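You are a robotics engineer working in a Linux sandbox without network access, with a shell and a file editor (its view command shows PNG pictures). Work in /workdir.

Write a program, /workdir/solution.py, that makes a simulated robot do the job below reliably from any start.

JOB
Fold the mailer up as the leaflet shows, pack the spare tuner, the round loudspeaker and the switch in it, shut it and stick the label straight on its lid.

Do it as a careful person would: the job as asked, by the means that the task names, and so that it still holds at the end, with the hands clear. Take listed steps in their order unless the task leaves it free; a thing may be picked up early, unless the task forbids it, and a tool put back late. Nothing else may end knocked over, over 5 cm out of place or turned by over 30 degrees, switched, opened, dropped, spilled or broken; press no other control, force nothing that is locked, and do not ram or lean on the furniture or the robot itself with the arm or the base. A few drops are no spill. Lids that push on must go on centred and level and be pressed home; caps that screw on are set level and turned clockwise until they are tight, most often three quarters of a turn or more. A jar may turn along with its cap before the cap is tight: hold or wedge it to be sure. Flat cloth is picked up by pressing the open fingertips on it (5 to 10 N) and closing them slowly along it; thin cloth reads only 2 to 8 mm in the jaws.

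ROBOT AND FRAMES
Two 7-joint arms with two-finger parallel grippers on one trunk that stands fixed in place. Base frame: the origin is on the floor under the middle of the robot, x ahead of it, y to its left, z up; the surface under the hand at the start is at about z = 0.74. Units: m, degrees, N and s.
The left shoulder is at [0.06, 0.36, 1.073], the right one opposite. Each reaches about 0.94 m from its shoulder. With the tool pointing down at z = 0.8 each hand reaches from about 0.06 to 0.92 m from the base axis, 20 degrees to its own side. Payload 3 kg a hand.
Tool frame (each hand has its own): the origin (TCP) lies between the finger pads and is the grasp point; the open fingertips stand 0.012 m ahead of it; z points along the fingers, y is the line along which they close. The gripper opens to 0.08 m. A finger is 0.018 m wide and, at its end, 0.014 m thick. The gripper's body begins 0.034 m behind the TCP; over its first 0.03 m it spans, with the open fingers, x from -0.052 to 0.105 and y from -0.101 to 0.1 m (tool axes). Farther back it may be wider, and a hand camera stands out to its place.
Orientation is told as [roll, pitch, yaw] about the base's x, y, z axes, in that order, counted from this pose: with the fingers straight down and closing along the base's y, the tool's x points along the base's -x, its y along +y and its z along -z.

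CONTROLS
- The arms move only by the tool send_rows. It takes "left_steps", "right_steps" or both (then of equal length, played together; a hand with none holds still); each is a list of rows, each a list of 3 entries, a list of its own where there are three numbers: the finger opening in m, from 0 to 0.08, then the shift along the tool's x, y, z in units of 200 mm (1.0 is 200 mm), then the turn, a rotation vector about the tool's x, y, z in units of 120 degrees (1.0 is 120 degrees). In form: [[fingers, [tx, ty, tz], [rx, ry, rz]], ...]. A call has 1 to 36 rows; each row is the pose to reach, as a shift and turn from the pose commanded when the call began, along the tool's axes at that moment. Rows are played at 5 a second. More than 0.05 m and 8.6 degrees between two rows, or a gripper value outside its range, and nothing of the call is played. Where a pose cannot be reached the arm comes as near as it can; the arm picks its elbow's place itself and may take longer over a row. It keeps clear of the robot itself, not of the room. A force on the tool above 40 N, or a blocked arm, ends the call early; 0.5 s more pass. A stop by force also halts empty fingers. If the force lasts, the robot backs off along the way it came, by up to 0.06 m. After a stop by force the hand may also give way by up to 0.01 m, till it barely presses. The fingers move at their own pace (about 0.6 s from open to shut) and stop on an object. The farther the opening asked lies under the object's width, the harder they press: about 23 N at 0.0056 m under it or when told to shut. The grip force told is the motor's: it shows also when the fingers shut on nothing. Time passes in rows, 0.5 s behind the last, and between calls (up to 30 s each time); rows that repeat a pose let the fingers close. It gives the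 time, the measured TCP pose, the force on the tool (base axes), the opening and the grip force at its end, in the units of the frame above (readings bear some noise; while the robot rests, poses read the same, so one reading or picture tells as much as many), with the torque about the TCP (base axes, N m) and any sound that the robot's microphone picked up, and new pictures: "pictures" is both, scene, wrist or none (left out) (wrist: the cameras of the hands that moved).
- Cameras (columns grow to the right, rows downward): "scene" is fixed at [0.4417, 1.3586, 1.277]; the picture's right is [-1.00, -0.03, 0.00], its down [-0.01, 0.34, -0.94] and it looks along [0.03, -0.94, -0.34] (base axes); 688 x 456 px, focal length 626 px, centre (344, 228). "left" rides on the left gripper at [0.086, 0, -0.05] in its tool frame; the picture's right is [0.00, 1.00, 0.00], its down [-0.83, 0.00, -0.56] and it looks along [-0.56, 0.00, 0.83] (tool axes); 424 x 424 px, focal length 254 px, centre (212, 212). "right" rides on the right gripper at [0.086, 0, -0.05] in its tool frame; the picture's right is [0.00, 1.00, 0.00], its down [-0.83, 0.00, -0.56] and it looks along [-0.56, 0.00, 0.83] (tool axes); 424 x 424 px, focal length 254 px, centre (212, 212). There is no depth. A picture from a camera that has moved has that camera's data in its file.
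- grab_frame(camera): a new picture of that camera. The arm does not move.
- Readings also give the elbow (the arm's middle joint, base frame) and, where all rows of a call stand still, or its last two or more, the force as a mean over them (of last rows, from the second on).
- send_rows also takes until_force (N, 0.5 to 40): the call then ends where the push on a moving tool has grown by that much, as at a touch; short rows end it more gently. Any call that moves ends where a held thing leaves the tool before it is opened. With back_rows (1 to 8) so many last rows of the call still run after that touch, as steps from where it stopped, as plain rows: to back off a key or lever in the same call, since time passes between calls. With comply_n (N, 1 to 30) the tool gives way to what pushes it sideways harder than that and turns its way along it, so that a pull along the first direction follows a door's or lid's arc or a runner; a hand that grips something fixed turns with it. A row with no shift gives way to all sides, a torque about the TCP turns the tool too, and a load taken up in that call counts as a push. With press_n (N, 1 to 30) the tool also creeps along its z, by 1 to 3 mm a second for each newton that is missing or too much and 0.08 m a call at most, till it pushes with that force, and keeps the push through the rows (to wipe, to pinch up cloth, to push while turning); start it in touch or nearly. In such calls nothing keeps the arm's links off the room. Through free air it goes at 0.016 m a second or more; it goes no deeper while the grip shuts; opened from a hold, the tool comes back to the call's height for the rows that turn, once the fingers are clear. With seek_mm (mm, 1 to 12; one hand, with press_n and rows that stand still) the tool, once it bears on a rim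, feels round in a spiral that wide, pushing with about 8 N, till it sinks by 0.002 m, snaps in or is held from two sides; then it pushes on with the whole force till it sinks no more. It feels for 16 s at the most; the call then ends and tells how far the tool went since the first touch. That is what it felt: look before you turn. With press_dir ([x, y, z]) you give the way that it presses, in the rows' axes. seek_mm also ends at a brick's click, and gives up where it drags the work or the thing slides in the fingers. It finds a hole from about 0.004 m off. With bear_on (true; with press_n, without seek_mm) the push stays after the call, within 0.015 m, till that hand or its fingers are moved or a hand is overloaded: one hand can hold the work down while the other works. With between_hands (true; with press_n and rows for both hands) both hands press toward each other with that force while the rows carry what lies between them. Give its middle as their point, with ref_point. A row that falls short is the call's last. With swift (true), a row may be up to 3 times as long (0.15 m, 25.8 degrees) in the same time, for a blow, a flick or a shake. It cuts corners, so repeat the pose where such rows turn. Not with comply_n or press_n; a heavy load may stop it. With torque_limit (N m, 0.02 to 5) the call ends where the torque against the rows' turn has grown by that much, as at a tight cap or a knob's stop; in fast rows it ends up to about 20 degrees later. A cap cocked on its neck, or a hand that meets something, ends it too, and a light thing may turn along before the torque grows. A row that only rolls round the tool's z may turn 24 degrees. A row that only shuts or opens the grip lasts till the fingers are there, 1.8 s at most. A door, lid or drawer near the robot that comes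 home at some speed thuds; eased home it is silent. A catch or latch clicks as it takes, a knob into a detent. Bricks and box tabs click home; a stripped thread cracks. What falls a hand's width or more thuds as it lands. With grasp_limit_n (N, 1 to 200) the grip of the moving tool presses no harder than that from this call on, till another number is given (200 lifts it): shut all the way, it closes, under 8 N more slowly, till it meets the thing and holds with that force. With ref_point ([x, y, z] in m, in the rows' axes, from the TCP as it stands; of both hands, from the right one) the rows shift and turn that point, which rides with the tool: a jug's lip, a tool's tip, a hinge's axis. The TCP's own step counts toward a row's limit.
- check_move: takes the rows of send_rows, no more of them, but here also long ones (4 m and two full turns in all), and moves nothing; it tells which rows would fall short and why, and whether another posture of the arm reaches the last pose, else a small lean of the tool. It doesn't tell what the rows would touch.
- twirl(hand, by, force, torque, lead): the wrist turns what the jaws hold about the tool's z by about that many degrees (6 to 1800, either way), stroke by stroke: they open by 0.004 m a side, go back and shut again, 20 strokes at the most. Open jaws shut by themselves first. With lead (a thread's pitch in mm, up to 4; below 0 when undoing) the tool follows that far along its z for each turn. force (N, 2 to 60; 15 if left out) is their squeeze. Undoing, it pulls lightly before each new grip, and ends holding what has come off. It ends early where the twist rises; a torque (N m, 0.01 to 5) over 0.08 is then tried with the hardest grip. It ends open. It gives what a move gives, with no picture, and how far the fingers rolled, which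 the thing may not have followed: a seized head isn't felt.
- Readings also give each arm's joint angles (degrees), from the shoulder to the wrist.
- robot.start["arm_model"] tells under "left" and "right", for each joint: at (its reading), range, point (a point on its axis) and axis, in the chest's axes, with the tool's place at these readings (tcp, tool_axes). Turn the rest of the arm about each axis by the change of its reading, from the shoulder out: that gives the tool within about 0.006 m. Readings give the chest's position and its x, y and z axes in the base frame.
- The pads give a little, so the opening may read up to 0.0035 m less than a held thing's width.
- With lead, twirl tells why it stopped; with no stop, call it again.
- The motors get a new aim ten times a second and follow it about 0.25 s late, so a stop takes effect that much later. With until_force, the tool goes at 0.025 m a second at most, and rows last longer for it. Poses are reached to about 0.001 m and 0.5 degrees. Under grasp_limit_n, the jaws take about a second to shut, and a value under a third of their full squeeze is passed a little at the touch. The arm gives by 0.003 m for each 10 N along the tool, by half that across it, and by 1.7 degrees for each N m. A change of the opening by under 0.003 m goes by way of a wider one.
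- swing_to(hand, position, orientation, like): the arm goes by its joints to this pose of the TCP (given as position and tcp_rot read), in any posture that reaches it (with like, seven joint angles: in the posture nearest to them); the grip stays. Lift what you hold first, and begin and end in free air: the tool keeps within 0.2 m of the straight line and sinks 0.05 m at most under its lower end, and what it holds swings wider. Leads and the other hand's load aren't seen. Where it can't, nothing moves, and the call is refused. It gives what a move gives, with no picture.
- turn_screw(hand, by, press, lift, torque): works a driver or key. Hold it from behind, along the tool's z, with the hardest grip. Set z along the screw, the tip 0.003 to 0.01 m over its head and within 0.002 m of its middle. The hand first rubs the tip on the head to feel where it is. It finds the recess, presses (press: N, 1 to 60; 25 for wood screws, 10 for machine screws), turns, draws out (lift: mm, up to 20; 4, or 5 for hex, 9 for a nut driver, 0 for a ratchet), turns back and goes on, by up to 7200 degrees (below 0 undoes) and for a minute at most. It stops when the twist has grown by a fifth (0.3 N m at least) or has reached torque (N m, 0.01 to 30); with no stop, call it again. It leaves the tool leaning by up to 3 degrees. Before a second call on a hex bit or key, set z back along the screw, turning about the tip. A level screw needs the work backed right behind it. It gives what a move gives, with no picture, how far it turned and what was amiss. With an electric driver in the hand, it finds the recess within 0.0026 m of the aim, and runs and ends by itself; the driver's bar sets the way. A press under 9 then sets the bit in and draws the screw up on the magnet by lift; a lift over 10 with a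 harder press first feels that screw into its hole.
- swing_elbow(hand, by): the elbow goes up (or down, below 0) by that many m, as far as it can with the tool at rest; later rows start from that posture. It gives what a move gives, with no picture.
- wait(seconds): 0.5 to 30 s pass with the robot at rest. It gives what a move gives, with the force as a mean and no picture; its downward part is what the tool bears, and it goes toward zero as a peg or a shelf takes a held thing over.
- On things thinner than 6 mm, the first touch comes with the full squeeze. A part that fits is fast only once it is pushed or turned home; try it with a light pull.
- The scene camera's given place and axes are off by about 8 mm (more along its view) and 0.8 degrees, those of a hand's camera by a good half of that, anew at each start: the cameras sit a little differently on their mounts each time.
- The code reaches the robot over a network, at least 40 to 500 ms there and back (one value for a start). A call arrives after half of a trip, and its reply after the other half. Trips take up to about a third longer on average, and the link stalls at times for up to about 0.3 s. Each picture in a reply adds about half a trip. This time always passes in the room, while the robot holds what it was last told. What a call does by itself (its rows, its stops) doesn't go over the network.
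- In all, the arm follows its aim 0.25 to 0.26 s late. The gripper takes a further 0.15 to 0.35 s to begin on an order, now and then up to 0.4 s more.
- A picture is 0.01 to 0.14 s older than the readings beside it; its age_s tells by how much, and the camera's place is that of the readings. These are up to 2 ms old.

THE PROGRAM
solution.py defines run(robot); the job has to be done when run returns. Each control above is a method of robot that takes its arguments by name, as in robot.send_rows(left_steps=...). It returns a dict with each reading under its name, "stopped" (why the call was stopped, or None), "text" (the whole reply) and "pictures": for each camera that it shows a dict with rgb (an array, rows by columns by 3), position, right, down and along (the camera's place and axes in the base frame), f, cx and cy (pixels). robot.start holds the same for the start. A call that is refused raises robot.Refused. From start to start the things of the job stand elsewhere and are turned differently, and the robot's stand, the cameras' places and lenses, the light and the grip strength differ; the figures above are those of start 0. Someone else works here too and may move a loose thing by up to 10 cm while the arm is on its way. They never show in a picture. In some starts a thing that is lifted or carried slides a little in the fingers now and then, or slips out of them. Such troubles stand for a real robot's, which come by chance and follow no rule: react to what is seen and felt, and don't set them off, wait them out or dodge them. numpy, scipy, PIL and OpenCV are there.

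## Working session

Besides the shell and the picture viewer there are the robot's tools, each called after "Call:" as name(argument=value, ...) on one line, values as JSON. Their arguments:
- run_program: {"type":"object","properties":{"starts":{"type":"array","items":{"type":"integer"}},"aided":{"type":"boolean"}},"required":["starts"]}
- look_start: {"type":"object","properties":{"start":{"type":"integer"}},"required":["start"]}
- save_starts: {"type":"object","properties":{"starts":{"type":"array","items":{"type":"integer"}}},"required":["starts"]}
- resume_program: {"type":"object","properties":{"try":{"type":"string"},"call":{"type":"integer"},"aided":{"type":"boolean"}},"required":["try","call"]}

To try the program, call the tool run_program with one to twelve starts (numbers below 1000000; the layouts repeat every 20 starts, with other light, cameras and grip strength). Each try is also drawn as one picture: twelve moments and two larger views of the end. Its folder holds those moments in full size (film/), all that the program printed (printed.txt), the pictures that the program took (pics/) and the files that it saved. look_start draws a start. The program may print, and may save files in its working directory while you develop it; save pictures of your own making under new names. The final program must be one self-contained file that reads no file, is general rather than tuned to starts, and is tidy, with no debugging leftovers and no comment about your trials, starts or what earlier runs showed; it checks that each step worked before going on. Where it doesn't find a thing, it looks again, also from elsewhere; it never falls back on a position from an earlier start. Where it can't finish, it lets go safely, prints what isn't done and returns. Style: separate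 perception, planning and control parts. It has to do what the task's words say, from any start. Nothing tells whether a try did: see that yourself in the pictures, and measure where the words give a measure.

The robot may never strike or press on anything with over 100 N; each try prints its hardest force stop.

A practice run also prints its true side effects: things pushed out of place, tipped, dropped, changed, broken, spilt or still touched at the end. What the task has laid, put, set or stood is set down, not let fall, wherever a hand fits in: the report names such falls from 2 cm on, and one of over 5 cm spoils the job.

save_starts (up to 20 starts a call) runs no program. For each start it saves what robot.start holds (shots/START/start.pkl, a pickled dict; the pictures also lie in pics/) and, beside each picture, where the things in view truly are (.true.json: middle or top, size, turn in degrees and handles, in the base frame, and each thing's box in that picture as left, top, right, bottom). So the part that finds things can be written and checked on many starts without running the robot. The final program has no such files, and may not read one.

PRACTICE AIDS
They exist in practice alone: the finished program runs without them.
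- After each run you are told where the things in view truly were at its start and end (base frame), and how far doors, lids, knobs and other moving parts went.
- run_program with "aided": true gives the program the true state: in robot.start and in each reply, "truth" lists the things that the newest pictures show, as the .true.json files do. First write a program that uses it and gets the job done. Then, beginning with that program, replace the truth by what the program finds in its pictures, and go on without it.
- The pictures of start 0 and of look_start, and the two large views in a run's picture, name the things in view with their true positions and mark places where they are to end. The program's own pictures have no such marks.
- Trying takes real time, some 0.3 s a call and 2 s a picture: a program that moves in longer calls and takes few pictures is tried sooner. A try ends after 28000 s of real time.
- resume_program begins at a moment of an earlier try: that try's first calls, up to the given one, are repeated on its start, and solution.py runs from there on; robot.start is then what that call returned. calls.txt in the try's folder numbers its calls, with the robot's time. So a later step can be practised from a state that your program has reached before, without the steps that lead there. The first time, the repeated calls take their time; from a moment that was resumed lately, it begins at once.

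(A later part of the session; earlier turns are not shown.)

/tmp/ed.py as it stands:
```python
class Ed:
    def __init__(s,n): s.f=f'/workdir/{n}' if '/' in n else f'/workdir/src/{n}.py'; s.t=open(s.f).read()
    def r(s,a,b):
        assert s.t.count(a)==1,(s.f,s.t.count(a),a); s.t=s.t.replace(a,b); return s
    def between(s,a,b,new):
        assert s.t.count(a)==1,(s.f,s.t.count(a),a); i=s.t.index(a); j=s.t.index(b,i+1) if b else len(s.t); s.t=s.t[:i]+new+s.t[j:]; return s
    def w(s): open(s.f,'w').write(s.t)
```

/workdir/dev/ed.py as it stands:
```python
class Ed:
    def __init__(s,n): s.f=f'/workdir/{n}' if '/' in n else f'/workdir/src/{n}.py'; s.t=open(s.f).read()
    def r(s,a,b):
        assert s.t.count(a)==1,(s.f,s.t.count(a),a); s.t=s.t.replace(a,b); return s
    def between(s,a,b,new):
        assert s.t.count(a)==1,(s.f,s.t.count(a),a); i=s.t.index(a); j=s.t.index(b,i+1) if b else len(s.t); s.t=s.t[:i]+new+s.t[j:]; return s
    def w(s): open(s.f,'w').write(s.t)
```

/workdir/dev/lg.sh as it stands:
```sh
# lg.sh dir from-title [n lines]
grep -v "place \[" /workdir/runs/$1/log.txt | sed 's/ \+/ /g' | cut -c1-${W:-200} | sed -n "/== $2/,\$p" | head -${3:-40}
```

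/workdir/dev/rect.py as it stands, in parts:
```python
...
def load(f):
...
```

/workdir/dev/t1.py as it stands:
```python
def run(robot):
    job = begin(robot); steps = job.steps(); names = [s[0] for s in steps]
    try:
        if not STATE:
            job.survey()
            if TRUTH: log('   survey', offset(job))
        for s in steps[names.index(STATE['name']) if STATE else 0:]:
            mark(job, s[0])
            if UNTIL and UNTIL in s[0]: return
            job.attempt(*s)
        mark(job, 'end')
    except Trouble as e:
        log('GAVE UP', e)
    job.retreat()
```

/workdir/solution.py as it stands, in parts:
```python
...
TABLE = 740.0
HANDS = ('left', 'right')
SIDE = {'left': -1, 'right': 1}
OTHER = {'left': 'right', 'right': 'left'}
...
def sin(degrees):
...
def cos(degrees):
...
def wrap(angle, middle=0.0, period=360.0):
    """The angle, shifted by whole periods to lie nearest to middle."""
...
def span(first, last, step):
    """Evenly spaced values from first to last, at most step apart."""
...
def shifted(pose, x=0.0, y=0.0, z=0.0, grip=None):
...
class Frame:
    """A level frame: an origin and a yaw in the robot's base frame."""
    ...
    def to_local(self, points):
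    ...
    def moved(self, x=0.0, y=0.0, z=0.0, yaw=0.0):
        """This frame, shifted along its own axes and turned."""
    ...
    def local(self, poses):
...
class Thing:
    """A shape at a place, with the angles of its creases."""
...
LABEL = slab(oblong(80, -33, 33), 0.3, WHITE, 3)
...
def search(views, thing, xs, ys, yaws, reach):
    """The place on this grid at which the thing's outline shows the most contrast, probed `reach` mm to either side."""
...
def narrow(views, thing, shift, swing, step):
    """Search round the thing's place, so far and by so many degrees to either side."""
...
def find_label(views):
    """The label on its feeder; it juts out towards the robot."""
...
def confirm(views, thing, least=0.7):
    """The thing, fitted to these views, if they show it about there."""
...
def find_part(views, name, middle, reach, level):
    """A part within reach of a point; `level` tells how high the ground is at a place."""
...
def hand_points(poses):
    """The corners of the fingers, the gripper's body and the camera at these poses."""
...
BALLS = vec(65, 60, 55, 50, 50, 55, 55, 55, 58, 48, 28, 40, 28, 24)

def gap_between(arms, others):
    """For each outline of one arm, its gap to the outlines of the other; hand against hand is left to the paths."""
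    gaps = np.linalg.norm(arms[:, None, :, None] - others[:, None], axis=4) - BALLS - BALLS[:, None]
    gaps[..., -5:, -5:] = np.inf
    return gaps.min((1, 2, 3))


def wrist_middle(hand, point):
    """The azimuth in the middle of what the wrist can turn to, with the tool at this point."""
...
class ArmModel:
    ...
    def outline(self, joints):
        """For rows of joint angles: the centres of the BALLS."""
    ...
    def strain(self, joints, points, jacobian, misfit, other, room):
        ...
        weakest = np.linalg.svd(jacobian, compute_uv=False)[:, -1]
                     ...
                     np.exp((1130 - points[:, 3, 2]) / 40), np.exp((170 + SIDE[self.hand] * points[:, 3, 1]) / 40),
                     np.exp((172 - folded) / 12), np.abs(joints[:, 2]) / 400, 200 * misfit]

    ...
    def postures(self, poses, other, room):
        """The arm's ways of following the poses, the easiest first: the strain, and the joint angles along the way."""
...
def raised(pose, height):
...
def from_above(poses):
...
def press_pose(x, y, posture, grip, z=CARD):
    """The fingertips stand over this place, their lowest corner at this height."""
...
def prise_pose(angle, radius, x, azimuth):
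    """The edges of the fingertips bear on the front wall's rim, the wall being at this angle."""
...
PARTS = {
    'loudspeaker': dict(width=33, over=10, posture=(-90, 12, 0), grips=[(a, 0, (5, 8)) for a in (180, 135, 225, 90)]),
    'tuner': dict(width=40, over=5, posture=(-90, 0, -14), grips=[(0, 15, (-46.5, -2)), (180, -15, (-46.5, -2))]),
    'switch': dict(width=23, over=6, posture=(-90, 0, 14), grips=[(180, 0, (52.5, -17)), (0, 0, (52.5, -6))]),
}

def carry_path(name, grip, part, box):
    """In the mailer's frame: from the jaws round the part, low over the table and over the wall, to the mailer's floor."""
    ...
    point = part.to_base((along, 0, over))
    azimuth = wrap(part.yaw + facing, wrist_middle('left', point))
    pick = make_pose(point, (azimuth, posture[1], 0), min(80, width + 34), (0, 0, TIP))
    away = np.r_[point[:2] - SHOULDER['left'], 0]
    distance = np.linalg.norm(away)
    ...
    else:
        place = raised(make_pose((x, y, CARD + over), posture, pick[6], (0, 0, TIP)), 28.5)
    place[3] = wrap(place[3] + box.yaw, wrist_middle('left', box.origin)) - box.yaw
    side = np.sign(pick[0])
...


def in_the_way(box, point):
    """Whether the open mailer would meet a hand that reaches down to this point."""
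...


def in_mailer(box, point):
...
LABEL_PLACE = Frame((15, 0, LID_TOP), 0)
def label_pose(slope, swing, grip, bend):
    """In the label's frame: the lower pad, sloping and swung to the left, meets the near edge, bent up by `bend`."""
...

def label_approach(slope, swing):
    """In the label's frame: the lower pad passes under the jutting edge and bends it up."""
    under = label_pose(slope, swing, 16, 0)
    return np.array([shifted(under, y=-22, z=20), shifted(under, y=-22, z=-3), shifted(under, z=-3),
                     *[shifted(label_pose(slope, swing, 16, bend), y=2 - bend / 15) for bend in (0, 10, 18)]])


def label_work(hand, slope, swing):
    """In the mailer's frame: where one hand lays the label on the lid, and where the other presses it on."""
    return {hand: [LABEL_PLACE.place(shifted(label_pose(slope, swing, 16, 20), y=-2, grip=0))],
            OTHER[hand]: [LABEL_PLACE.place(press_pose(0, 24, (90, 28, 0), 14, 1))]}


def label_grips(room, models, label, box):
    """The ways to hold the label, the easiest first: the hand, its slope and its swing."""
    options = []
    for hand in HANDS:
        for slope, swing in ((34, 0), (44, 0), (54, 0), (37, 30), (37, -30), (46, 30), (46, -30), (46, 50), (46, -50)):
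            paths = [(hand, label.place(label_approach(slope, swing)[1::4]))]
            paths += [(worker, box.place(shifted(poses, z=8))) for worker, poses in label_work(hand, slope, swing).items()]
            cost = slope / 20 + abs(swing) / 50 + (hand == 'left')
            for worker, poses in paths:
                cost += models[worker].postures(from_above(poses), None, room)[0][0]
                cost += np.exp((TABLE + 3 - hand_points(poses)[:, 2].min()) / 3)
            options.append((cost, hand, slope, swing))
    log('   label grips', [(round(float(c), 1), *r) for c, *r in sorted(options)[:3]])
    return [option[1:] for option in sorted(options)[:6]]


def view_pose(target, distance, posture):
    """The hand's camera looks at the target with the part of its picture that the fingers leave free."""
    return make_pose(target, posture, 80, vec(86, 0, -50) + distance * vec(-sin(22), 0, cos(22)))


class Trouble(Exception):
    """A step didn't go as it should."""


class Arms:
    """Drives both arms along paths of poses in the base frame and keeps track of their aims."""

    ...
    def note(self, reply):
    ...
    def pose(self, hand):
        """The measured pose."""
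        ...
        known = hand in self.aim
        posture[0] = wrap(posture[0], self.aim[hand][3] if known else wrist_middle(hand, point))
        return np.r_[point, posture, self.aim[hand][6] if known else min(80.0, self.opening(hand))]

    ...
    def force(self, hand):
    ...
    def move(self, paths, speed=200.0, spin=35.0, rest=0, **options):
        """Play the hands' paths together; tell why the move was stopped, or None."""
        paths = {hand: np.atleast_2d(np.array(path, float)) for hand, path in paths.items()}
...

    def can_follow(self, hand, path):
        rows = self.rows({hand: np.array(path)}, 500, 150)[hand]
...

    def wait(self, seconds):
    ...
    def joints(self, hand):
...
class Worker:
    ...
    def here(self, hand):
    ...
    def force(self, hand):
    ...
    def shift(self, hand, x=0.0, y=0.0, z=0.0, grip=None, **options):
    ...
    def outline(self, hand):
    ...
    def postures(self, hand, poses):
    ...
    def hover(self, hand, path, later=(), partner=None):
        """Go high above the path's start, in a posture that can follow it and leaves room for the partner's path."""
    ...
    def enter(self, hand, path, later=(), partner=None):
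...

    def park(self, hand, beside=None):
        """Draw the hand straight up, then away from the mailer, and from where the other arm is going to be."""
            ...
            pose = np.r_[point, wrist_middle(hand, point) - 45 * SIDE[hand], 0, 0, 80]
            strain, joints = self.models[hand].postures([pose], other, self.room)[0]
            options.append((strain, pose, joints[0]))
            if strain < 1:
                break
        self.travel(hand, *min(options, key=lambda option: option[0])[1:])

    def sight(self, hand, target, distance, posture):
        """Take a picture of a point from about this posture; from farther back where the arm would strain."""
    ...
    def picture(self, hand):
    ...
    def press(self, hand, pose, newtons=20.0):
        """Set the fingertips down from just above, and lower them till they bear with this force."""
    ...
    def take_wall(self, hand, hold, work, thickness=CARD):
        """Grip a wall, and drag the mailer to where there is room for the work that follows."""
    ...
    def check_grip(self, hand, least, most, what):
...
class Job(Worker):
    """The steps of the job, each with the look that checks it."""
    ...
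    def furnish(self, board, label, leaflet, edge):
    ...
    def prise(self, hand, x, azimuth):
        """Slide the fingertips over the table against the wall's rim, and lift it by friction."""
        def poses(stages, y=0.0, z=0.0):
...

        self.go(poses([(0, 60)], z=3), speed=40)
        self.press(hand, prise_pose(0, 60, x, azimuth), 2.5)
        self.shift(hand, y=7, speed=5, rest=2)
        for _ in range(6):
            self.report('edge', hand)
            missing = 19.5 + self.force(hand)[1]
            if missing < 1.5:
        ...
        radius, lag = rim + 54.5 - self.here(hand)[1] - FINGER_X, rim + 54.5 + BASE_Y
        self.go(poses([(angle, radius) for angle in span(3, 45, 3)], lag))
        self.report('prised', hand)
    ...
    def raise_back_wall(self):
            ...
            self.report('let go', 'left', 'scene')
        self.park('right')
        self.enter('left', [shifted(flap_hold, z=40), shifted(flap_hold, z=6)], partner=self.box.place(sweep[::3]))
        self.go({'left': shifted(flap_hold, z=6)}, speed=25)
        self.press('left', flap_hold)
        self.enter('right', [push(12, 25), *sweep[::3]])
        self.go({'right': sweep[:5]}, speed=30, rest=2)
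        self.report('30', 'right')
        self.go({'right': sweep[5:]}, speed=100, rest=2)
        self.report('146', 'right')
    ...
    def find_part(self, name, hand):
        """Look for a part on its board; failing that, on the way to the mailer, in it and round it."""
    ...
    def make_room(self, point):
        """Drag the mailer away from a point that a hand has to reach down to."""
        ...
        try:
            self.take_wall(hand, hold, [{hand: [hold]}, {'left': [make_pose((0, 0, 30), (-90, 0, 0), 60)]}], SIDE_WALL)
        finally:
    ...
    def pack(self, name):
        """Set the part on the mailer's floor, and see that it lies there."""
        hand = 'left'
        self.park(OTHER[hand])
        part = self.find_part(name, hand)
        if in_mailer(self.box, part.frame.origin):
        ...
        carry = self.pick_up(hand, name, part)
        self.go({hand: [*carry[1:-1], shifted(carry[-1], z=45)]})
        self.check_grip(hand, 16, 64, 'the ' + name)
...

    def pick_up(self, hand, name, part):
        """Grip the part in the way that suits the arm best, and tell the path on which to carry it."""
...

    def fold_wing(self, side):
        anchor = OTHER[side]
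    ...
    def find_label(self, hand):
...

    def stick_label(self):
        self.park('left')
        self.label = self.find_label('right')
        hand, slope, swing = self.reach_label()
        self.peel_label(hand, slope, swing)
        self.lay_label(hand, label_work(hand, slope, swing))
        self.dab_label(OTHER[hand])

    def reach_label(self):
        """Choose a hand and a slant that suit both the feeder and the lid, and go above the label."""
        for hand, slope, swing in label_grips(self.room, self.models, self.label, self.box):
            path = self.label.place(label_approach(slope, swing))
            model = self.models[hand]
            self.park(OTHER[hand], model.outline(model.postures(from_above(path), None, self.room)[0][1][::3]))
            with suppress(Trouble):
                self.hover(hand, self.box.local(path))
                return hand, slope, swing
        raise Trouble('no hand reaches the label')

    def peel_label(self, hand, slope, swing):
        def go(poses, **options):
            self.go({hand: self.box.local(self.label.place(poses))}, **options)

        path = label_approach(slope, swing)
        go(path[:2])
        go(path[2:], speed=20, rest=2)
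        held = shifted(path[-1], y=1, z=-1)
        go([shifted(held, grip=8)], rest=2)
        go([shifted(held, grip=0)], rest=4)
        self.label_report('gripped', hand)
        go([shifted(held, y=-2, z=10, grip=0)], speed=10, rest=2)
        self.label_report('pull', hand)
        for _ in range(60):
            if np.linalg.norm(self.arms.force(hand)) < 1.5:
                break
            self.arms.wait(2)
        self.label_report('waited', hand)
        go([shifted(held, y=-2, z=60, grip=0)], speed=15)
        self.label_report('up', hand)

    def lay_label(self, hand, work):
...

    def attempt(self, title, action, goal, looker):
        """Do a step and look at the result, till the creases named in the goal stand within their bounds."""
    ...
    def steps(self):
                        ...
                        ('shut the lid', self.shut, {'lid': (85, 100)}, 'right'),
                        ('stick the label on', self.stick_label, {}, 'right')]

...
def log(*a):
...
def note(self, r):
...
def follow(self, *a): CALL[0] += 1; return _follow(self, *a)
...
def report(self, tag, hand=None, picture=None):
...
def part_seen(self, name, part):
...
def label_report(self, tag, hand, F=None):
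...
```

```bash
cd /workdir && ls runs | tail -20; W=230 sh dev/lg.sh 070_start12 'pack the loud' 40; python - <<'E'
import pickle,numpy as np
R=pickle.load(open('dev/rooms.pkl','rb'))
for s,r in R.items(): print(s, *[(k,np.round(r[k][0][:2]).astype(int).tolist(),round(r[k][1])) for k in ('box','board','label','leaflet')], round(r['edge']), round(r['wall']))
E
```

```text
063_start3
063_start6
064_start0
064_start10
064_start12
064_start16
065_start0
066_start0
067_start0
067_start10
067_start12
067_start16
068_start12
069_start0
069_start1
069_start12
069_start5
070_start5
071_start12
071_start5
0 ('box', [498, 7], 40) ('board', [519, 411], 7) ('label', [453, -247], -80) ('leaflet', [738, -2], -106) 285 -588
1 ('box', [545, -58], 38) ('board', [582, 372], 115) ('label', [497, -402], -77) ('leaflet', [738, -53], -95) 289 -684
2 ('box', [314, -48], 275) ('board', [482, 360], 125) ('label', [317, -341], -92) ('leaflet', [639, -134], -92) 190 -684
3 ('box', [407, -33], 241) ('board', [430, 287], 19) ('label', [396, -409], -117) ('leaflet', [676, -133], -99) 246 -736
4 ('box', [339, 46], 263) ('board', [408, 429], 39) ('label', [336, -244], -109) ('leaflet', [645, 138], -77) 190 -584
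5 ('box', [461, -35], 296) ('board', [677, 294], 48) ('label', [522, -421], -99) ('leaflet', [790, -94], -99) 333 -736
6 ('box', [381, -36], 243) ('board', [342, 267], 134) ('label', [424, -388], -81) ('leaflet', [641, -71], -79) 190 -736
7 ('box', [538, -95], 34) ('board', [660, 314], 77) ('label', [455, -413], -113) ('leaflet', [744, -41], -96) 285 -684
8 ('box', [352, -84], 297) ('board', [393, 217], 100) ('label', [438, -483], -74) ('leaflet', [691, -98], -86) 242 -736
9 ('box', [344, 73], 277) ('board', [403, 420], 155) ('label', [431, -363], -104) ('leaflet', [690, -37], -97) 230 -636
10 ('box', [482, -186], 349) ('board', [633, 260], 8) ('label', [455, -447], -76) ('leaflet', [741, -102], -93) 293 -728
11 ('box', [476, 173], 281) ('board', [710, 497], 107) ('label', [554, -139], -121) ('leaflet', [794, 35], -98) 345 -532
12 ('box', [318, -32], 255) ('board', [307, 359], 5) ('label', [331, -374], -106) ('leaflet', [642, 7], -82) 190 -684
13 ('box', [425, -60], 328) ('board', [620, 328], 82) ('label', [480, -377], -61) ('leaflet', [743, -20], -98) 285 -684
14 ('box', [491, -104], 285) ('board', [555, 298], 144) ('label', [541, -460], -65) ('leaflet', [796, -47], -94) 345 -736
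15 ('box', [513, 24], 176) ('board', [628, 421], 19) ('label', [485, -401], -61) ('leaflet', [725, -63], -90) 285 -636
16 ('box', [436, -97], 346) ('board', [496, 346], 113) ('label', [437, -419], -98) ('leaflet', [742, -31], -91) 285 -684
17 ('box', [503, -6], 58) ('board', [474, 406], 155) ('label', [366, -393], -96) ('leaflet', [681, -61], -101) 242 -684
18 ('box', [438, 40], 263) ('board', [640, 430], 156) ('label', [535, -276], -89) ('leaflet', [766, 21], -96) 333 -636
19 ('box', [451, -1], 261) ('board', [569, 399], 14) ('label', [420, -330], -113) ('leaflet', [722, 7], -83) 297 -636grep: /workdir/runs/070_start12/log.txt: No such file or directory
```

```bash
cd /workdir && W=260 sh dev/lg.sh 069_start12 'pack the loud' 30; W=230 sh dev/lg.sh 069_start1 'stick the' 40;  W=230 sh dev/lg.sh 069_start0 'stick the' 20
```

```text
== pack the loudspeaker call 310 clock 743.5
 posture left [-151. 60. 144. 166. -18. 75. -72.] strain 117.7 [19.9 3.5 0. 0. 0. 0. 4.3 85.6 0.4 4.1]
 check left left hand would fall short: row 2, 3, 4, 5, 6, 7, 8, 9, 10, 11, 12 (row 2: the arm would meet the robot's body; short by 0.038 m and 0.0 degrees; another posture of the arm reaches the last pose)
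TROUBLE the left arm cannot follow its path from any posture [-143.2 65. 136.2 165.1 -25.8 78.1 -64.4] [ 3.2 -39.2 0.5 157.3 0.4 61.9 -0.6]
[327] LOCATED 0.84 d(1.0,-1.2,0.5) 
 posture left [-143. 61. 137. 163. -23. 79. -83.] strain 61.2 [16.6 2.5 0. 0. 0. 0. 4.3 36.2 0.3 1.3]
 check left left hand would fall short: row 5, 6, 7, 8, 9 (row 5: the arm would meet the robot's body; short by 0.0 m and 10.0 degrees; another posture of the arm reaches the last pose)
TROUBLE the left arm cannot follow its path from any posture [-139.4 63.9 133.6 162.8 -26.1 81. -79.9] [ 3.2 -39.2 0.5 157.3 0.4 61.9 -0.6]
[343] LOCATED 0.84 d(0.6,-1.1,0.4) 
 posture left [-152. 61. 144. 167. -19. 74. -66.] strain 117.0 [22.6 3.3 0. 0. 0. 0. 4.3 81.9 0.4 4.5]
 check left left hand would fall short: row 2, 3, 4, 5, 6, 7, 8 (row 2: the arm would meet the robot's body; short by 0.069 m and 0.0 degrees; another posture of the arm reaches the last pose)
TROUBLE the left arm cannot follow its path from any posture [-135.3 74.6 129.3 164.9 -34.9 83.4 -49.4] [ 3.2 -39.2 0.5 157.3 0.4 61.9 -0.6]
[359] LOCATED 0.82 d(1.2,-1.1,0.5) 
GAVE UP three attempts failed
== stick the label on call 510 clock 1142.6
 label grips [(4.1, 'right', 34, 0), (4.8, 'right', 46, -30), (5.1, 'right', 44, 0)]
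 # 521 stopped in row 1 (right hand): the force on the tool passed its limit at 40 N (the readings are from after the stop); the commanded pose is now the measured one
TROUBLE stopped in row 1 (right hand): the force on the tool passed its limit at 40 N (the readings are from after the stop); the commanded pose is now the measured one [-13.9 -18.5 0.7 141. 0.4 57.3 -0.3] [ 28.7 11.9 -38.8 159. 1
[530] LOCATED 0.92 d(0.3,-1.7,-0.0) 
 label grips [(4.1, 'right', 34, 0), (4.8, 'right', 46, -30), (5.1, 'right', 44, 0)]
 # 541 stopped in row 1 (right hand): the force on the tool passed its limit at 40 N (the readings are from after the stop); the commanded pose is now the measured one
TROUBLE stopped in row 1 (right hand): the force on the tool passed its limit at 40 N (the readings are from after the stop); the commanded pose is now the measured one [-13.8 -18.5 0.7 141.1 0.4 57.3 -0.2] [ 28.7 12.1 -38.9 159. 
[550] LOCATED 0.88 d(0.7,-1.6,-0.0) 
 label grips [(4.3, 'right', 34, 0), (4.5, 'right', 44, 0), (5.5, 'right', 46, 30)]
[561] 1240.6 gripped [ -0.1 -27.3 11. ] F[-0.6 -2.2 -0.2] g0.6 label [ 0.6 -0.8 7. ] -0 tilt 0 [0.815, 0.828]
[563] 1243.1 pull [ -0.1 -25. 19.6] F[ -0.3 5.1 -13.3] g0.6 label [ 0.1 1.3 14. ] -0 tilt 4 [0.821, 0.837]
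[601] 1341.1 waited [ 0.2 -27.6 22.4] F[-0.1 0.1 -0. ] g0.6 label [ 1. 1.1 11. ] -0 tilt 15 [0.815, 0.838]
[603] 1345.4 up [ 0.5 -27.4 72.1] F[-0.4 -0.2 0.2] g0.6 label [ 0.4 -1.8 53. ] -0 tilt 40 [0.847, 0.89]
 refused right it found no way there; nothing moved
 refused right it found no way there; nothing moved
 refused right it found no way there; nothing moved
TROUBLE the right arm finds no way [-13.8 -18.5 0.6 141.1 0.4 57.3 -0.3] [ 27.9 -32.6 -33.7 156.5 139.1 2.5 108.4]
 refused right it found no way there; nothing moved
 refused right it found no way there; nothing moved
[619] LOCATED 0.89 d(-0.2,-1.8,0.0) 
GAVE UP three attempts failed
== stick the label on call 536 clock 1179.2
 label grips [(6.1, 'left', 44, 0), (6.1, 'left', 54, 0), (6.5, 'left', 34, 0)]
 posture left [ 23. 50. 69. 91. -91. 92. -154.] strain 2.9 [0. 0. 0.5 0. 0. 0.5 1.6 0. 0.2 0. ]
 check left left hand would fall short: row 1, 2, 3, 4, 5, 6, 7 (row 1: the arm would meet the other arm; short by 0.024 m and 0.0 degrees; another posture of the arm reaches the last pose)
 check left left hand would fall short: row 1, 2, 3, 4, 5, 6, 7 (row 1: the arm would meet the other arm; short by 0.026 m and 0.0 degrees; another posture of the arm reaches the last pose)
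 check left left hand would fall short: row 1, 2, 3, 4, 5, 6, 7 (row 1: the arm would meet the other arm; short by 0.026 m and 0.0 degrees; another posture of the arm reaches the last pose)
 check left left hand would fall short: row 1, 2, 3, 4, 5, 6, 7 (row 1: the arm would meet the other arm; short by 0.029 m and 0.0 degrees; another posture of the arm reaches the last pose)
 posture left [ 21. 48. 67. 89. -80. 86. -158.] strain 2.5 [0. 0. 0.6 0. 0. 0.4 1.3 0. 0.2 0. ]
[556] 1210.8 gripped [ 0.4 -23.6 10.9] F[-0. -0. -0.2] g0.0 label [ 0.9 -0.3 -4. ] 0 tilt 0 [0.805, 0.816]
[558] 1213.1 pull [ -0.3 -26. 21.6] F[ 0.1 0.1 -0.1] g0.0 label [ 0.9 -0.3 0. ] 0 tilt 0 [0.815, 0.816]
[559] 1213.1 waited [ -0.3 -26. 21.6] F[ 0.1 0.1 -0.1] g0.0 label [ 0.9 -0.3 0. ] 0 tilt 0 [0.815, 0.816]
[561] 1217.3 up [ -0.2 -25.8 70.5] F[-1.2 0.9 -0.1] g0.0 label [ 0.9 -0.3 0. ] 0 tilt 0 [0.815, 0.816]
 posture left [ -59. 39. 107. 140. -85. 60. -172.] strain 4.9 [0.1 0.1 0. 0. 0. 0. 0.1 0. 0. 0. ]
[567] 1228.2 laid [ 0.2 -26.8 21.2] F[ 0.1 0.3 -0.2] g0.0 label [292.4 -47.7 19.5] 11 tilt 0 [0.815, 0.816]
 posture right [ -9. 63. 78. 72. -37. 102. -119.] strain 4.2 [0. 0.1 2.5 0.2 0. 1.1 0. 0. 0.2 0. ]
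[574] pressed r:[15.6 32.1 72.1] F[2. 6.1 8. ] g14.2 | d(0.2,-0.6,0.4) z-0 bw=91 fw=89 liw=91 llw=93 low=90 lwt=89 l=91 rfe=90 riw=98 rlw=98 row=90 rwt=81 tf=88
[576] 1247.3 off [ -0.6 -52.2 41.5] F[-0. 0. 0.3] g6.2 label [292.4 -47.7 19.5] 11 tilt 0 [0.815, 0.816]
 # 580 left hand out of reach, approached as far as the arm can: row 3 (row 3: the arm would meet the other arm; short by 0.023 m and 0.0 degrees)
 # 581 left hand out of reach, approached as far as the arm can: row 1 (row 1: the arm would meet the other arm; short by 0.01 m and 6.0 degrees)
[590] pressed r:[14.7 23.6 69.1] F[3.6 -3.9 10.9] g0.0 | d(-0.2,-0.6,0.4) z-0 bw=91 fw=89 liw=91 llw=93 low=90 lwt=89 l=91 rfe=90 riw=98 rlw=98 row=90 rwt=81 tf=88
```

```bash
cd /workdir && cp -r src old/src_0200 && cat > /tmp/e1.py <<'E'
exec(open('/workdir/dev/ed.py').read())
Ed('ctl').between('''        """Play the hands' paths together; tell why''', '    def can_follow', '''        """Play the hands' paths together; tell why the move was stopped, or None. A slow move goes on after a jolt."""
        paths = {hand: np.atleast_2d(np.array(path, float)) for hand, path in paths.items()}
        rows = {hand: part + part[-1:] * rest for hand, part in self.rows(paths, speed, spin).items()}
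        jolts = 2 if speed <= 60 else 0
        while (count := min(36, *map(len, rows.values()))):
            while any(np.abs(part[count - 1] - self.aim[hand])[3:6].sum() > 160 for hand, part in rows.items()):
                count -= 1
            steps = {hand + '_steps': self.steps(hand, part[:count]) for hand, part in rows.items()}
            reply = self.note(self.robot.send_rows(**steps, **options))
            stopped = reply['stopped'] or next((key for key in reply if 'out of reach' in key), '')
            row = re.search(r'row (\\d+)', stopped)
            count = min(count, int(row[1])) if row else count
            self.aim.update({hand: part[count - 1].copy() for hand, part in rows.items()})
            if not stopped:
                rows = {hand: part[count:] for hand, part in rows.items()}
                continue
            jolted = 'passed its limit' in stopped
            paths = {hand: [self.pose(hand), *part[count - 1:]] for hand, part in rows.items()}
            for hand in HANDS:
                if jolted and hand not in rows and np.linalg.norm((self.aim[hand] - self.pose(hand))[:3]) > 2:
                    paths[hand] = [self.aim[hand]]
            self.aim.update({hand: self.pose(hand) for hand in paths})
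            if not ('left the tool' in stopped or jolted and jolts):
                return stopped
            jolts -= jolted
            rows = self.rows(paths, min(speed, 15) if jolted else speed, spin)
        return None

''').w()

Ed('plan').r('''def gap_between(arms, others):
    """For each outline of one arm, its gap to the outlines of the other; hand against hand is left to the paths."""
    gaps = np.linalg.norm(arms[:, None, :, None] - others[:, None], axis=4) - BALLS - BALLS[:, None]
    gaps[..., -5:, -5:] = np.inf
''','''def gap_between(arms, others, hands=False):
    """For each outline of one arm, its gap to the outlines of the other; hand against hand counts only if asked."""
    gaps = np.linalg.norm(arms[:, None, :, None] - others[:, None], axis=4) - BALLS - BALLS[:, None]
    if not hands:
        gaps[..., -5:, -5:] = np.inf
''').r('''np.abs(joints[:, 2]) / 400, 200 * misfit]''','''np.abs(joints[:, 2]) / 400 + np.exp((np.abs(joints[:, 4]) - 115) / 15),
                     200 * misfit]''').r('''def carry_path(name, grip, part, box):''','''def carry_path(hand, name, grip, part, box):''').r('''wrist_middle('left', point))''','''wrist_middle(hand, point))''').r('''SHOULDER['left'], 0]''','''SHOULDER[hand], 0]''').r('''wrist_middle('left', box.origin))''','''wrist_middle(hand, box.origin))''').r('''def in_the_way(''','''def part_grips(room, models, name, part, box):
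    """The ways to carry a part, the easiest first: the hand and the grip."""
    options = []
    for hand in HANDS:
        for grip in range(len(PARTS[name]['grips'])):
            poses = from_above(box.place(carry_path(hand, name, grip, part, box)))
            options.append((models[hand].postures(poses, None, room)[0][0] + 0.1 * grip + 2 * (hand == 'right'), hand, grip))
        if min(options)[0] < 3:
            break
    log('   part grips', [(round(float(c), 1), *r) for c, *r in sorted(options)[:3]])
    return [option[1:] for option in sorted(options)]


def in_the_way(''').between('def label_approach(', 'def view_pose', '''def label_approach(slope, swing):
    """In the label's frame: the lower pad passes under the jutting edge and bends it up."""
    wide = (10 + 16 * sin(slope)) / cos(slope)
    under = label_pose(slope, swing, wide, 0)
    bending = [shifted(label_pose(slope, swing, wide, bend), y=2 - bend / 15) for bend in (0, 10, 18)]
    return np.array([shifted(under, y=-22, z=20), shifted(under, y=-22, z=-3), shifted(under, z=-3), *bending,
                     shifted(label_pose(slope, swing, 16, 18), y=1)])


def label_work(hand, slope, swing):
    """In the mailer's frame: where one hand lays the label on the lid, and where the other presses it on."""
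    return {hand: [LABEL_PLACE.place(shifted(label_pose(slope, swing, 16, 20), y=-2, grip=0))],
            OTHER[hand]: [LABEL_PLACE.place(press_pose(0, 24, (90, 28, 0), 14, 1))]}


def label_path(hand, slope, swing, label, box):
    """In the base frame: to the label's edge, up from the feeder, across, and down to just over the lid."""
    before, taken = label.place(label_approach(slope, swing)[[1, -1]])
    laid = box.place(shifted(label_work(hand, slope, swing)[hand][0], z=9))
    return np.array([before, taken, raised(taken, TABLE + 150), raised(laid, TABLE + 150), laid])


def label_grips(room, models, label, box):
    """The ways to hold the label, the easiest first: the hand, its slope and its swing."""
    options = []
    for hand in HANDS:
        presser = box.place(label_work(hand, 0, 0)[OTHER[hand]])
        pressing = models[OTHER[hand]].postures(from_above(presser), None, room)[0][0]
        for slope, size in ((34, 0.1), (44, 0.1), (54, 0.1), (37, 30), (46, 30), (46, 50)):
            for swing in (size, -size):
                path = label_path(hand, slope, swing, label, box)
                cost = pressing + slope / 20 + size / 50 + (hand == 'left')
                cost += models[hand].postures(from_above(path), None, room)[0][0]
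                cost += np.exp((TABLE + 3 - hand_points(path)[:, 2].min()) / 3)
                options.append((cost, hand, slope, swing))
    log('   label grips', [(round(float(c), 1), *r) for c, *r in sorted(options)[:3]])
    return [option[1:] for option in sorted(options)[:6]]


''').w()

S=Ed('steps')
S.r('''            strain, joints = self.models[hand].postures([pose], other, self.room)[0]
''','''            strain, joints = self.models[hand].postures([pose], other, self.room)[0]
            if beside is not None:
                strain += np.exp((70 - gap_between(self.models[hand].outline(joints), beside, True)[0]) / 25)
''').r('''    def park(self, hand, beside=None):''','''    def reach(self, options):
        """Go above the first of these paths, each a hand and poses of the base frame, that its arm can follow."""
        for k, (hand, path) in enumerate(options):
            model = self.models[hand]
            self.park(OTHER[hand], model.outline(model.postures(from_above(path), None, self.room)[0][1][::3]))
            with suppress(Trouble):
                self.hover(hand, self.box.local(path))
                return k
        raise Trouble('no hand reaches it')

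    def park(self, hand, beside=None):''')
S.r('''        self.go(poses([(0, 60)], z=3), speed=40)
        self.press(hand, prise_pose(0, 60, x, azimuth), 2.5)
''','''        self.go(poses([(0, 60)], z=4), speed=40)
        self.go(poses([(0, 60)], z=1.4), speed=7, rest=2)
''').r('"""Slide the fingertips over the table against','"""Bring the fingertips, just over the table, against').r('missing = 19.5 +','missing = 18.8 +')
S.r('''        self.go(poses([(angle, radius) for angle in span(3, 45, 3)], lag))''','''        self.go(poses([(angle, radius) for angle in span(3, 45, 3)], lag), speed=40)''')
S.between('''        hand = 'left'
        self.park(OTHER[hand])
        part = self.find_part''','''        self.go({hand: [*carry[1:-1]''','''        self.park('right')
        part = self.find_part(name, 'left')
        if in_mailer(self.box, part.frame.origin):
            return
        if in_the_way(self.box, part.frame.origin):
            self.make_room(part.frame.origin)
        hand, carry = self.pick_up(name, part)
''')
S.between('''    def pick_up(''','''    def fold_wing''','''    def pick_up(self, name, part):
        """Grip the part in the way that suits the arms best; tell the hand, and the path on which to carry it."""
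        grips = part_grips(self.room, self.models, name, part.frame, self.box)
        paths = [(hand, self.box.place(carry_path(hand, name, grip, part.frame, self.box))) for hand, grip in grips]
        chosen = self.reach(paths)
        hand, grip = grips[chosen]
        self.go({hand: self.box.local(shifted(paths[chosen][1][0], z=90, grip=80))})
        part = confirm([self.picture(hand)], part)
        if not part:
            raise Trouble(f'the {name} has moved')
        self.part_seen(name, part)
        path = carry_path(hand, name, grip, part.frame, self.box)
        self.go({hand: shifted(path[0], z=40)})
        self.go({hand: path[0]}, speed=25, rest=1, until_force=6)
        self.shift(hand, grip=0, rest=3)
        self.report('held', hand)
        self.check_grip(hand, 16, 64, 'the ' + name)
        return hand, shifted(path, grip=0)

''')
S.r("""self.take_wall(hand, hold, [{hand: [hold]}, {'left': [make_pose""","""self.take_wall(hand, hold, [{hand: [hold]}, {'left': [make_pose""")
S.between('''    def stick_label(''','''    def attempt(''','''    def stick_label(self):
        self.park('left')
        self.label = self.find_label('right')
        grips = label_grips(self.room, self.models, self.label, self.box)
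        hand, slope, swing = grips[self.reach([(grip[0], label_path(*grip, self.label, self.box)) for grip in grips])]
        self.peel_label(hand, label_approach(slope, swing))
        self.go({hand: shifted(self.box.local(label_path(hand, slope, swing, self.label, self.box)[2:-1]), grip=0)}, speed=100)
        self.lay_label(hand, label_work(hand, slope, swing))

    def peel_label(self, hand, path):
        """Pinch the label's jutting edge, and keep a pull on it till it has come off its liner."""
        def go(poses, **options):
            self.go({hand: self.box.local(self.label.place(poses))}, **options)

        go(path[:2])
        go(path[2:], speed=20, rest=2)
        held = shifted(path[-1], y=1, z=-1, grip=0)
        for grip in (9, 4, 0):
            go(shifted(held, grip=grip), speed=20, rest=3)
        self.label_report('gripped', hand)
        go(shifted(held, y=-2, z=10), speed=10, rest=2)
        self.label_report('pull', hand)
        if np.linalg.norm(self.arms.force(hand)) < 2.5:
            raise Trouble('the fingers missed the label')
        for _ in range(50):
            self.arms.wait(5)
            if np.linalg.norm(self.arms.force(hand)) < 1.5:
                break
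        self.label_report('waited', hand)
        go(shifted(held, y=-2, z=60), speed=15)
        self.label_report('up', hand)

    def lay_label(self, hand, work):
        """The other hand presses the label's far edge on, so that the pad comes off its glue."""
        presser = OTHER[hand]
        (pose,), (hold,) = work[hand], work[presser]
        self.hover(presser, [shifted(hold, y=30, z=25), shifted(hold, z=6)])
        self.go({hand: shifted(pose, z=60)}, speed=100)
        self.go({hand: shifted(pose, z=9)}, speed=15, rest=2)
        self.label_report('laid', hand, self.box.moved(*LABEL_PLACE.origin))
        self.go({presser: [shifted(hold, y=30, z=50), shifted(hold, y=30, z=25)]})
        self.go({presser: shifted(hold, z=6)}, speed=40)
        self.press(presser, hold, 9)
        self.go({hand: shifted(pose, z=11, grip=6)}, speed=20, rest=3)
        self.go({hand: [shifted(pose, y=-back, z=11 + 0.7 * back, grip=6) for back in (1, 2, 4, 8, 16, 25)]}, speed=6, rest=2)
        self.label_report('off', hand, self.box.moved(*LABEL_PLACE.origin))
        self.shift(presser, z=30, speed=40)
        self.shift(hand, y=-20, z=30)
        self.park(presser)
        self.park(hand)

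    def label_on_lid(self, hand):
        """Where the label lies on the lid."""
        self.park(OTHER[hand])
        place = self.box.moved(*LABEL_PLACE.origin)
        for distance, posture in ((300, (180, -10, 0)), (380, (180 + 90 * SIDE[hand], -10, 0))):
            views = [self.sight(hand, place.origin, distance, posture)]
            label = confirm(views, narrow(views, Thing(LABEL, place), 40, 30, 3))
            if label:
                log('   label at', place.to_local(label.frame.origin), round(label.frame.yaw - place.yaw, 1))
                return label.frame
        raise Trouble('the label is not seen on the lid')

    def dab_label(self):
        """Press the label on all over, and measure how straight it lies."""
        hand = 'left' if self.box.origin[1] > 0 else 'right'
        label = self.label_on_lid(hand)
        spots = self.box.local(label.place([press_pose(x, y, (-90, 0, 0), 0, 0) for y in (21, 0, -21) for x in (0, -26, 26)]))
        self.enter(hand, shifted(spots, z=12))
        for spot in spots:
            self.go({hand: [raised(self.here(hand), spot[2] + 12), shifted(spot, z=12), shifted(spot, z=3)]}, speed=60)
            self.press(hand, spot, 11)
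        self.shift(hand, z=40, speed=40)
        self.label_report('dabbed', hand, self.box.moved(*LABEL_PLACE.origin))
        askew = abs(wrap(self.label_on_lid(hand).yaw - self.box.yaw))
        if askew > 5:
            print(f'the label lies askew by {askew:.0f} degrees')

''')
S.r("""                        ('stick the label on', self.stick_label, {}, 'right')]""","""                        ('stick the label on', self.stick_label, {}, 'right'),
                        ('press the label down', self.dab_label, {}, 'right')]""")
S.w()
E
python /tmp/e1.py && python dev/build.py dev/t1.py && cat > /tmp/lg.py <<'E'
import sys,pickle,numpy as np,time
G={}; exec(open('/workdir/solution.py').read(),G); globals().update(G)
G['log']=lambda *a: print(*a)
R=pickle.load(open('dev/rooms.pkl','rb'))
for s in range(20):
    r=R[s]; st=pickle.load(open(f'shots/{s}/start.pkl','rb'))
    class Fake: start=st
    job=Job(Fake()); job.room.wall_y=r['wall']; job.furnish(Frame(*r['board']),Frame(*r['label']),Frame(*r['leaflet']),r['edge'])
    t=time.time(); print(s,np.round(r['label'][0][:2]),round(r['label'][1]),end=' ')
    g=label_grips(job.room,job.models,job.label,Frame((480,0,TABLE),-90))[0]
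    m=job.models[g[0]]; w=m.postures(from_above(label_path(*g,job.label,Frame((480,0,TABLE),-90))),None,job.room)[0]
    print('     ',w[1][0].round(),w[1][-1].round(),m.worst,round(time.time()-t))
print(job.models['right'].limits.T)
E
python /tmp/lg.py
```

```text
0 [ 453. -247.] -80    label grips [(6.2, 'left', 54, 0.1), (6.2, 'left', 54, -0.1), (6.2, 'right', 46, 50)]
      [  21.   47.   66.   89.  -80.   84. -160.] [ -11.   42.   58.  132. -108.   53. -144.] [0.  0.  0.  0.  0.  0.3 1.1 0.  0.8 0. ] 3
1 [ 497. -402.] -77    label grips [(14.6, 'right', 46, 30), (16.3, 'right', 46, -50), (19.2, 'right', 46, 50)]
      [ -45.  -33.   35.  155. -142.   -4.   46.] [  7.  43.  51. 123. -88.  84.  35.] [ 0.4  0.2  0.   0.   0.   0.   0.2  0.4 10.2  0. ] 3
2 [ 317. -341.] -92    label grips [(10.5, 'left', 54, 0.1), (10.5, 'left', 54, -0.1), (12.1, 'left', 44, 0.1)]
      [  36.   55.   70.   82.  -86.   90. -161.] [ -15.   46.   62.  132. -110.   57. -146.] [0.  0.  0.  0.  0.  0.6 5.  0.  0.9 0. ] 2
3 [ 396. -409.] -117    label grips [(6.3, 'right', 46, 50), (10.3, 'left', 44, 0.1), (10.3, 'left', 44, -0.1)]
      [ -5. -31.  32. 162. -44.  75.   3.] [ 22.  50.  42. 107. -74. 101.  32.] [0.7 0.1 0.  0.  0.  0.1 0.4 1.2 0.2 0. ] 3
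4 [ 336. -244.] -109    label grips [(4.7, 'right', 46, 50), (5.3, 'left', 54, 0.1), (5.3, 'left', 54, -0.1)]
      [ 12. -25.  46. 153. -28.  89.  11.] [ 23.  49.  40. 107. -73. 100.  32.] [0.1 0.1 0.  0.  0.  0.1 0.5 0.1 0.2 0. ] 3
5 [ 522. -421.] -99    label grips [(4.7, 'right', 46, 50), (7.0, 'right', 46, 30), (10.3, 'right', 37, 30)]
      [-21. -20.  32. 154. -70.  55.   1.] [ 20.  51.  44. 107. -76. 102.  32.] [0.1 0.  0.  0.  0.  0.1 0.4 0.1 0.4 0. ] 3
6 [ 424. -388.] -81    label grips [(24.5, 'right', 46, -50), (28.2, 'left', 46, 30), (31.3, 'right', 54, 0.1)]
      [-20. -27. -17. 162.  55.  75.  -5.] [ 22.  23.  13. 141. 151.  45. -48.] [ 0.8  0.   0.   0.   0.   0.   0.1  9.  11.   0. ] 3
7 [ 455. -413.] -113    label grips [(4.6, 'right', 46, 50), (12.4, 'left', 34, 0.1), (12.4, 'left', 34, -0.1)]
      [-12. -23.  33. 156. -53.  70.   3.] [ 22.  50.  42. 107. -74. 101.  32.] [0.2 0.  0.  0.  0.  0.1 0.4 0.1 0.2 0. ] 3
8 [ 438. -483.] -74    label grips [(24.4, 'right', 54, 0.1), (27.6, 'right', 54, -0.1), (28.4, 'right', 46, -50)]
      [  16.  -20.  -54.  143. -153.  -31.   13.] [ 160.  -44. -117.  136. -112.   55.   35.] [ 3.7  0.5  0.   1.6  0.1  0.   0.   1.  14.3  0.1] 3
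9 [ 431. -363.] -104    label grips [(6.3, 'right', 46, 50), (9.0, 'left', 54, 0.1), (9.0, 'left', 44, 0.1)]
      [ -0. -29.  31. 162. -51.  69.   1.] [ 23.  49.  40. 107. -73. 100.  32.] [0.6 0.  0.  0.  0.  0.1 0.5 1.3 0.2 0. ] 3
10 [ 455. -447.] -76    label grips [(17.4, 'right', 46, -50), (24.5, 'right', 54, 0.1), (27.2, 'right', 54, -0.1)]
      [-23. -12. -18. 147.  51.  83. -11.] [ 18.  23.  17. 141. 151.  45. -49.] [ 0.4  0.   0.   0.8  0.3  0.   0.1  1.2 11.   0. ] 3
11 [ 554. -139.] -121    label grips [(3.4, 'right', 37, 30), (3.6, 'right', 34, 0.1), (3.7, 'right', 34, -0.1)]
      [  9.  15.  40. 117. -58.  92.  28.] [ 22.  37.  37. 124. -87.  81.  43.] [0.  0.  0.  0.1 0.  0.  0.3 0.  0.2 0. ] 2
12 [ 331. -374.] -106    label grips [(9.8, 'left', 54, 0.1), (9.9, 'left', 54, -0.1), (10.3, 'left', 44, 0.1)]
      [  34.   55.   69.   82.  -88.   79. -174.] [ -14.   44.   61.  132. -109.   55. -145.] [0.  0.  0.  0.  0.  0.8 4.3 0.  0.8 0. ] 3
13 [ 480. -377.] -61    label grips [(16.2, 'right', 46, -50), (17.3, 'right', 46, 50), (32.5, 'right', 54, -0.1)]
      [-15.  -6. -15. 141.  50.  87. -13.] [ 20.  23.  15. 141. 151.  45. -48.] [ 0.4  0.   0.   0.9  0.1  0.   0.1  0.1 11.   0. ] 3
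14 [ 541. -460.] -65    label grips [(14.0, 'right', 54, -0.1), (14.8, 'right', 46, 50), (16.8, 'right', 54, 0.1)]
      [-88. -45.  63. 150.  85.  65. -11.] [-87. -43. 146. 121. 125. -14.  32.] [1.  0.4 0.  0.  0.  0.  6.8 0.  2.7 0. ] 3
15 [ 485. -401.] -61    label grips [(16.5, 'right', 46, 50), (26.9, 'right', 54, -0.1), (51.8, 'right', 46, -30)]
      [ -33.  -37.   26.  164. -133.   12.   28.] [ 20.  51.  44. 107. -76. 103.  32.] [1.4 0.1 0.  0.  0.  0.1 0.4 2.4 8.5 0. ] 3
16 [ 437. -419.] -98    label grips [(24.1, 'left', 34, 0.1), (24.4, 'left', 34, -0.1), (24.5, 'left', 44, 0.1)]
      [  49.   62.   53.   60. -103.   79. -172.] [   6.   35.   46.  135. -120.   64. -124.] [ 0.2  0.6  0.   0.   0.   4.8 14.   0.   1.5  0.1] 3
17 [ 366. -393.] -96    label grips [(14.9, 'left', 54, 0.1), (15.0, 'left', 54, -0.1), (15.9, 'left', 44, 0.1)]
      [  43.   61.   65.   65.  -89.   86. -174.] [ -14.   45.   61.  132. -109.   56. -145.] [0.1 0.1 0.  0.  0.  1.7 8.2 0.  0.8 0. ] 3
18 [ 535. -276.] -89    label grips [(4.4, 'right', 46, 30), (4.5, 'right', 46, 50), (5.0, 'right', 37, 30)]
      [  2. -22.  18. 156. -72.  38.  -1.] [ 23.  34.  34. 123. -79.  73.  34.] [0.2 0.  0.  0.  0.  0.  0.2 0.2 0.7 0. ] 3
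19 [ 420. -330.] -113    label grips [(4.5, 'right', 46, 50), (6.3, 'left', 44, 0.1), (6.3, 'left', 44, -0.1)]
      [ -3. -22.  40. 153. -42.  80.   7.] [ 22.  50.  42. 107. -74. 101.  32.] [0.1 0.  0.  0.  0.  0.1 0.4 0.  0.2 0. ] 3
[[-164.  -99. -164.    6. -164.  -33. -209.]
 [ 164.   99.  164.  174.  164.  179.  119.]]
```

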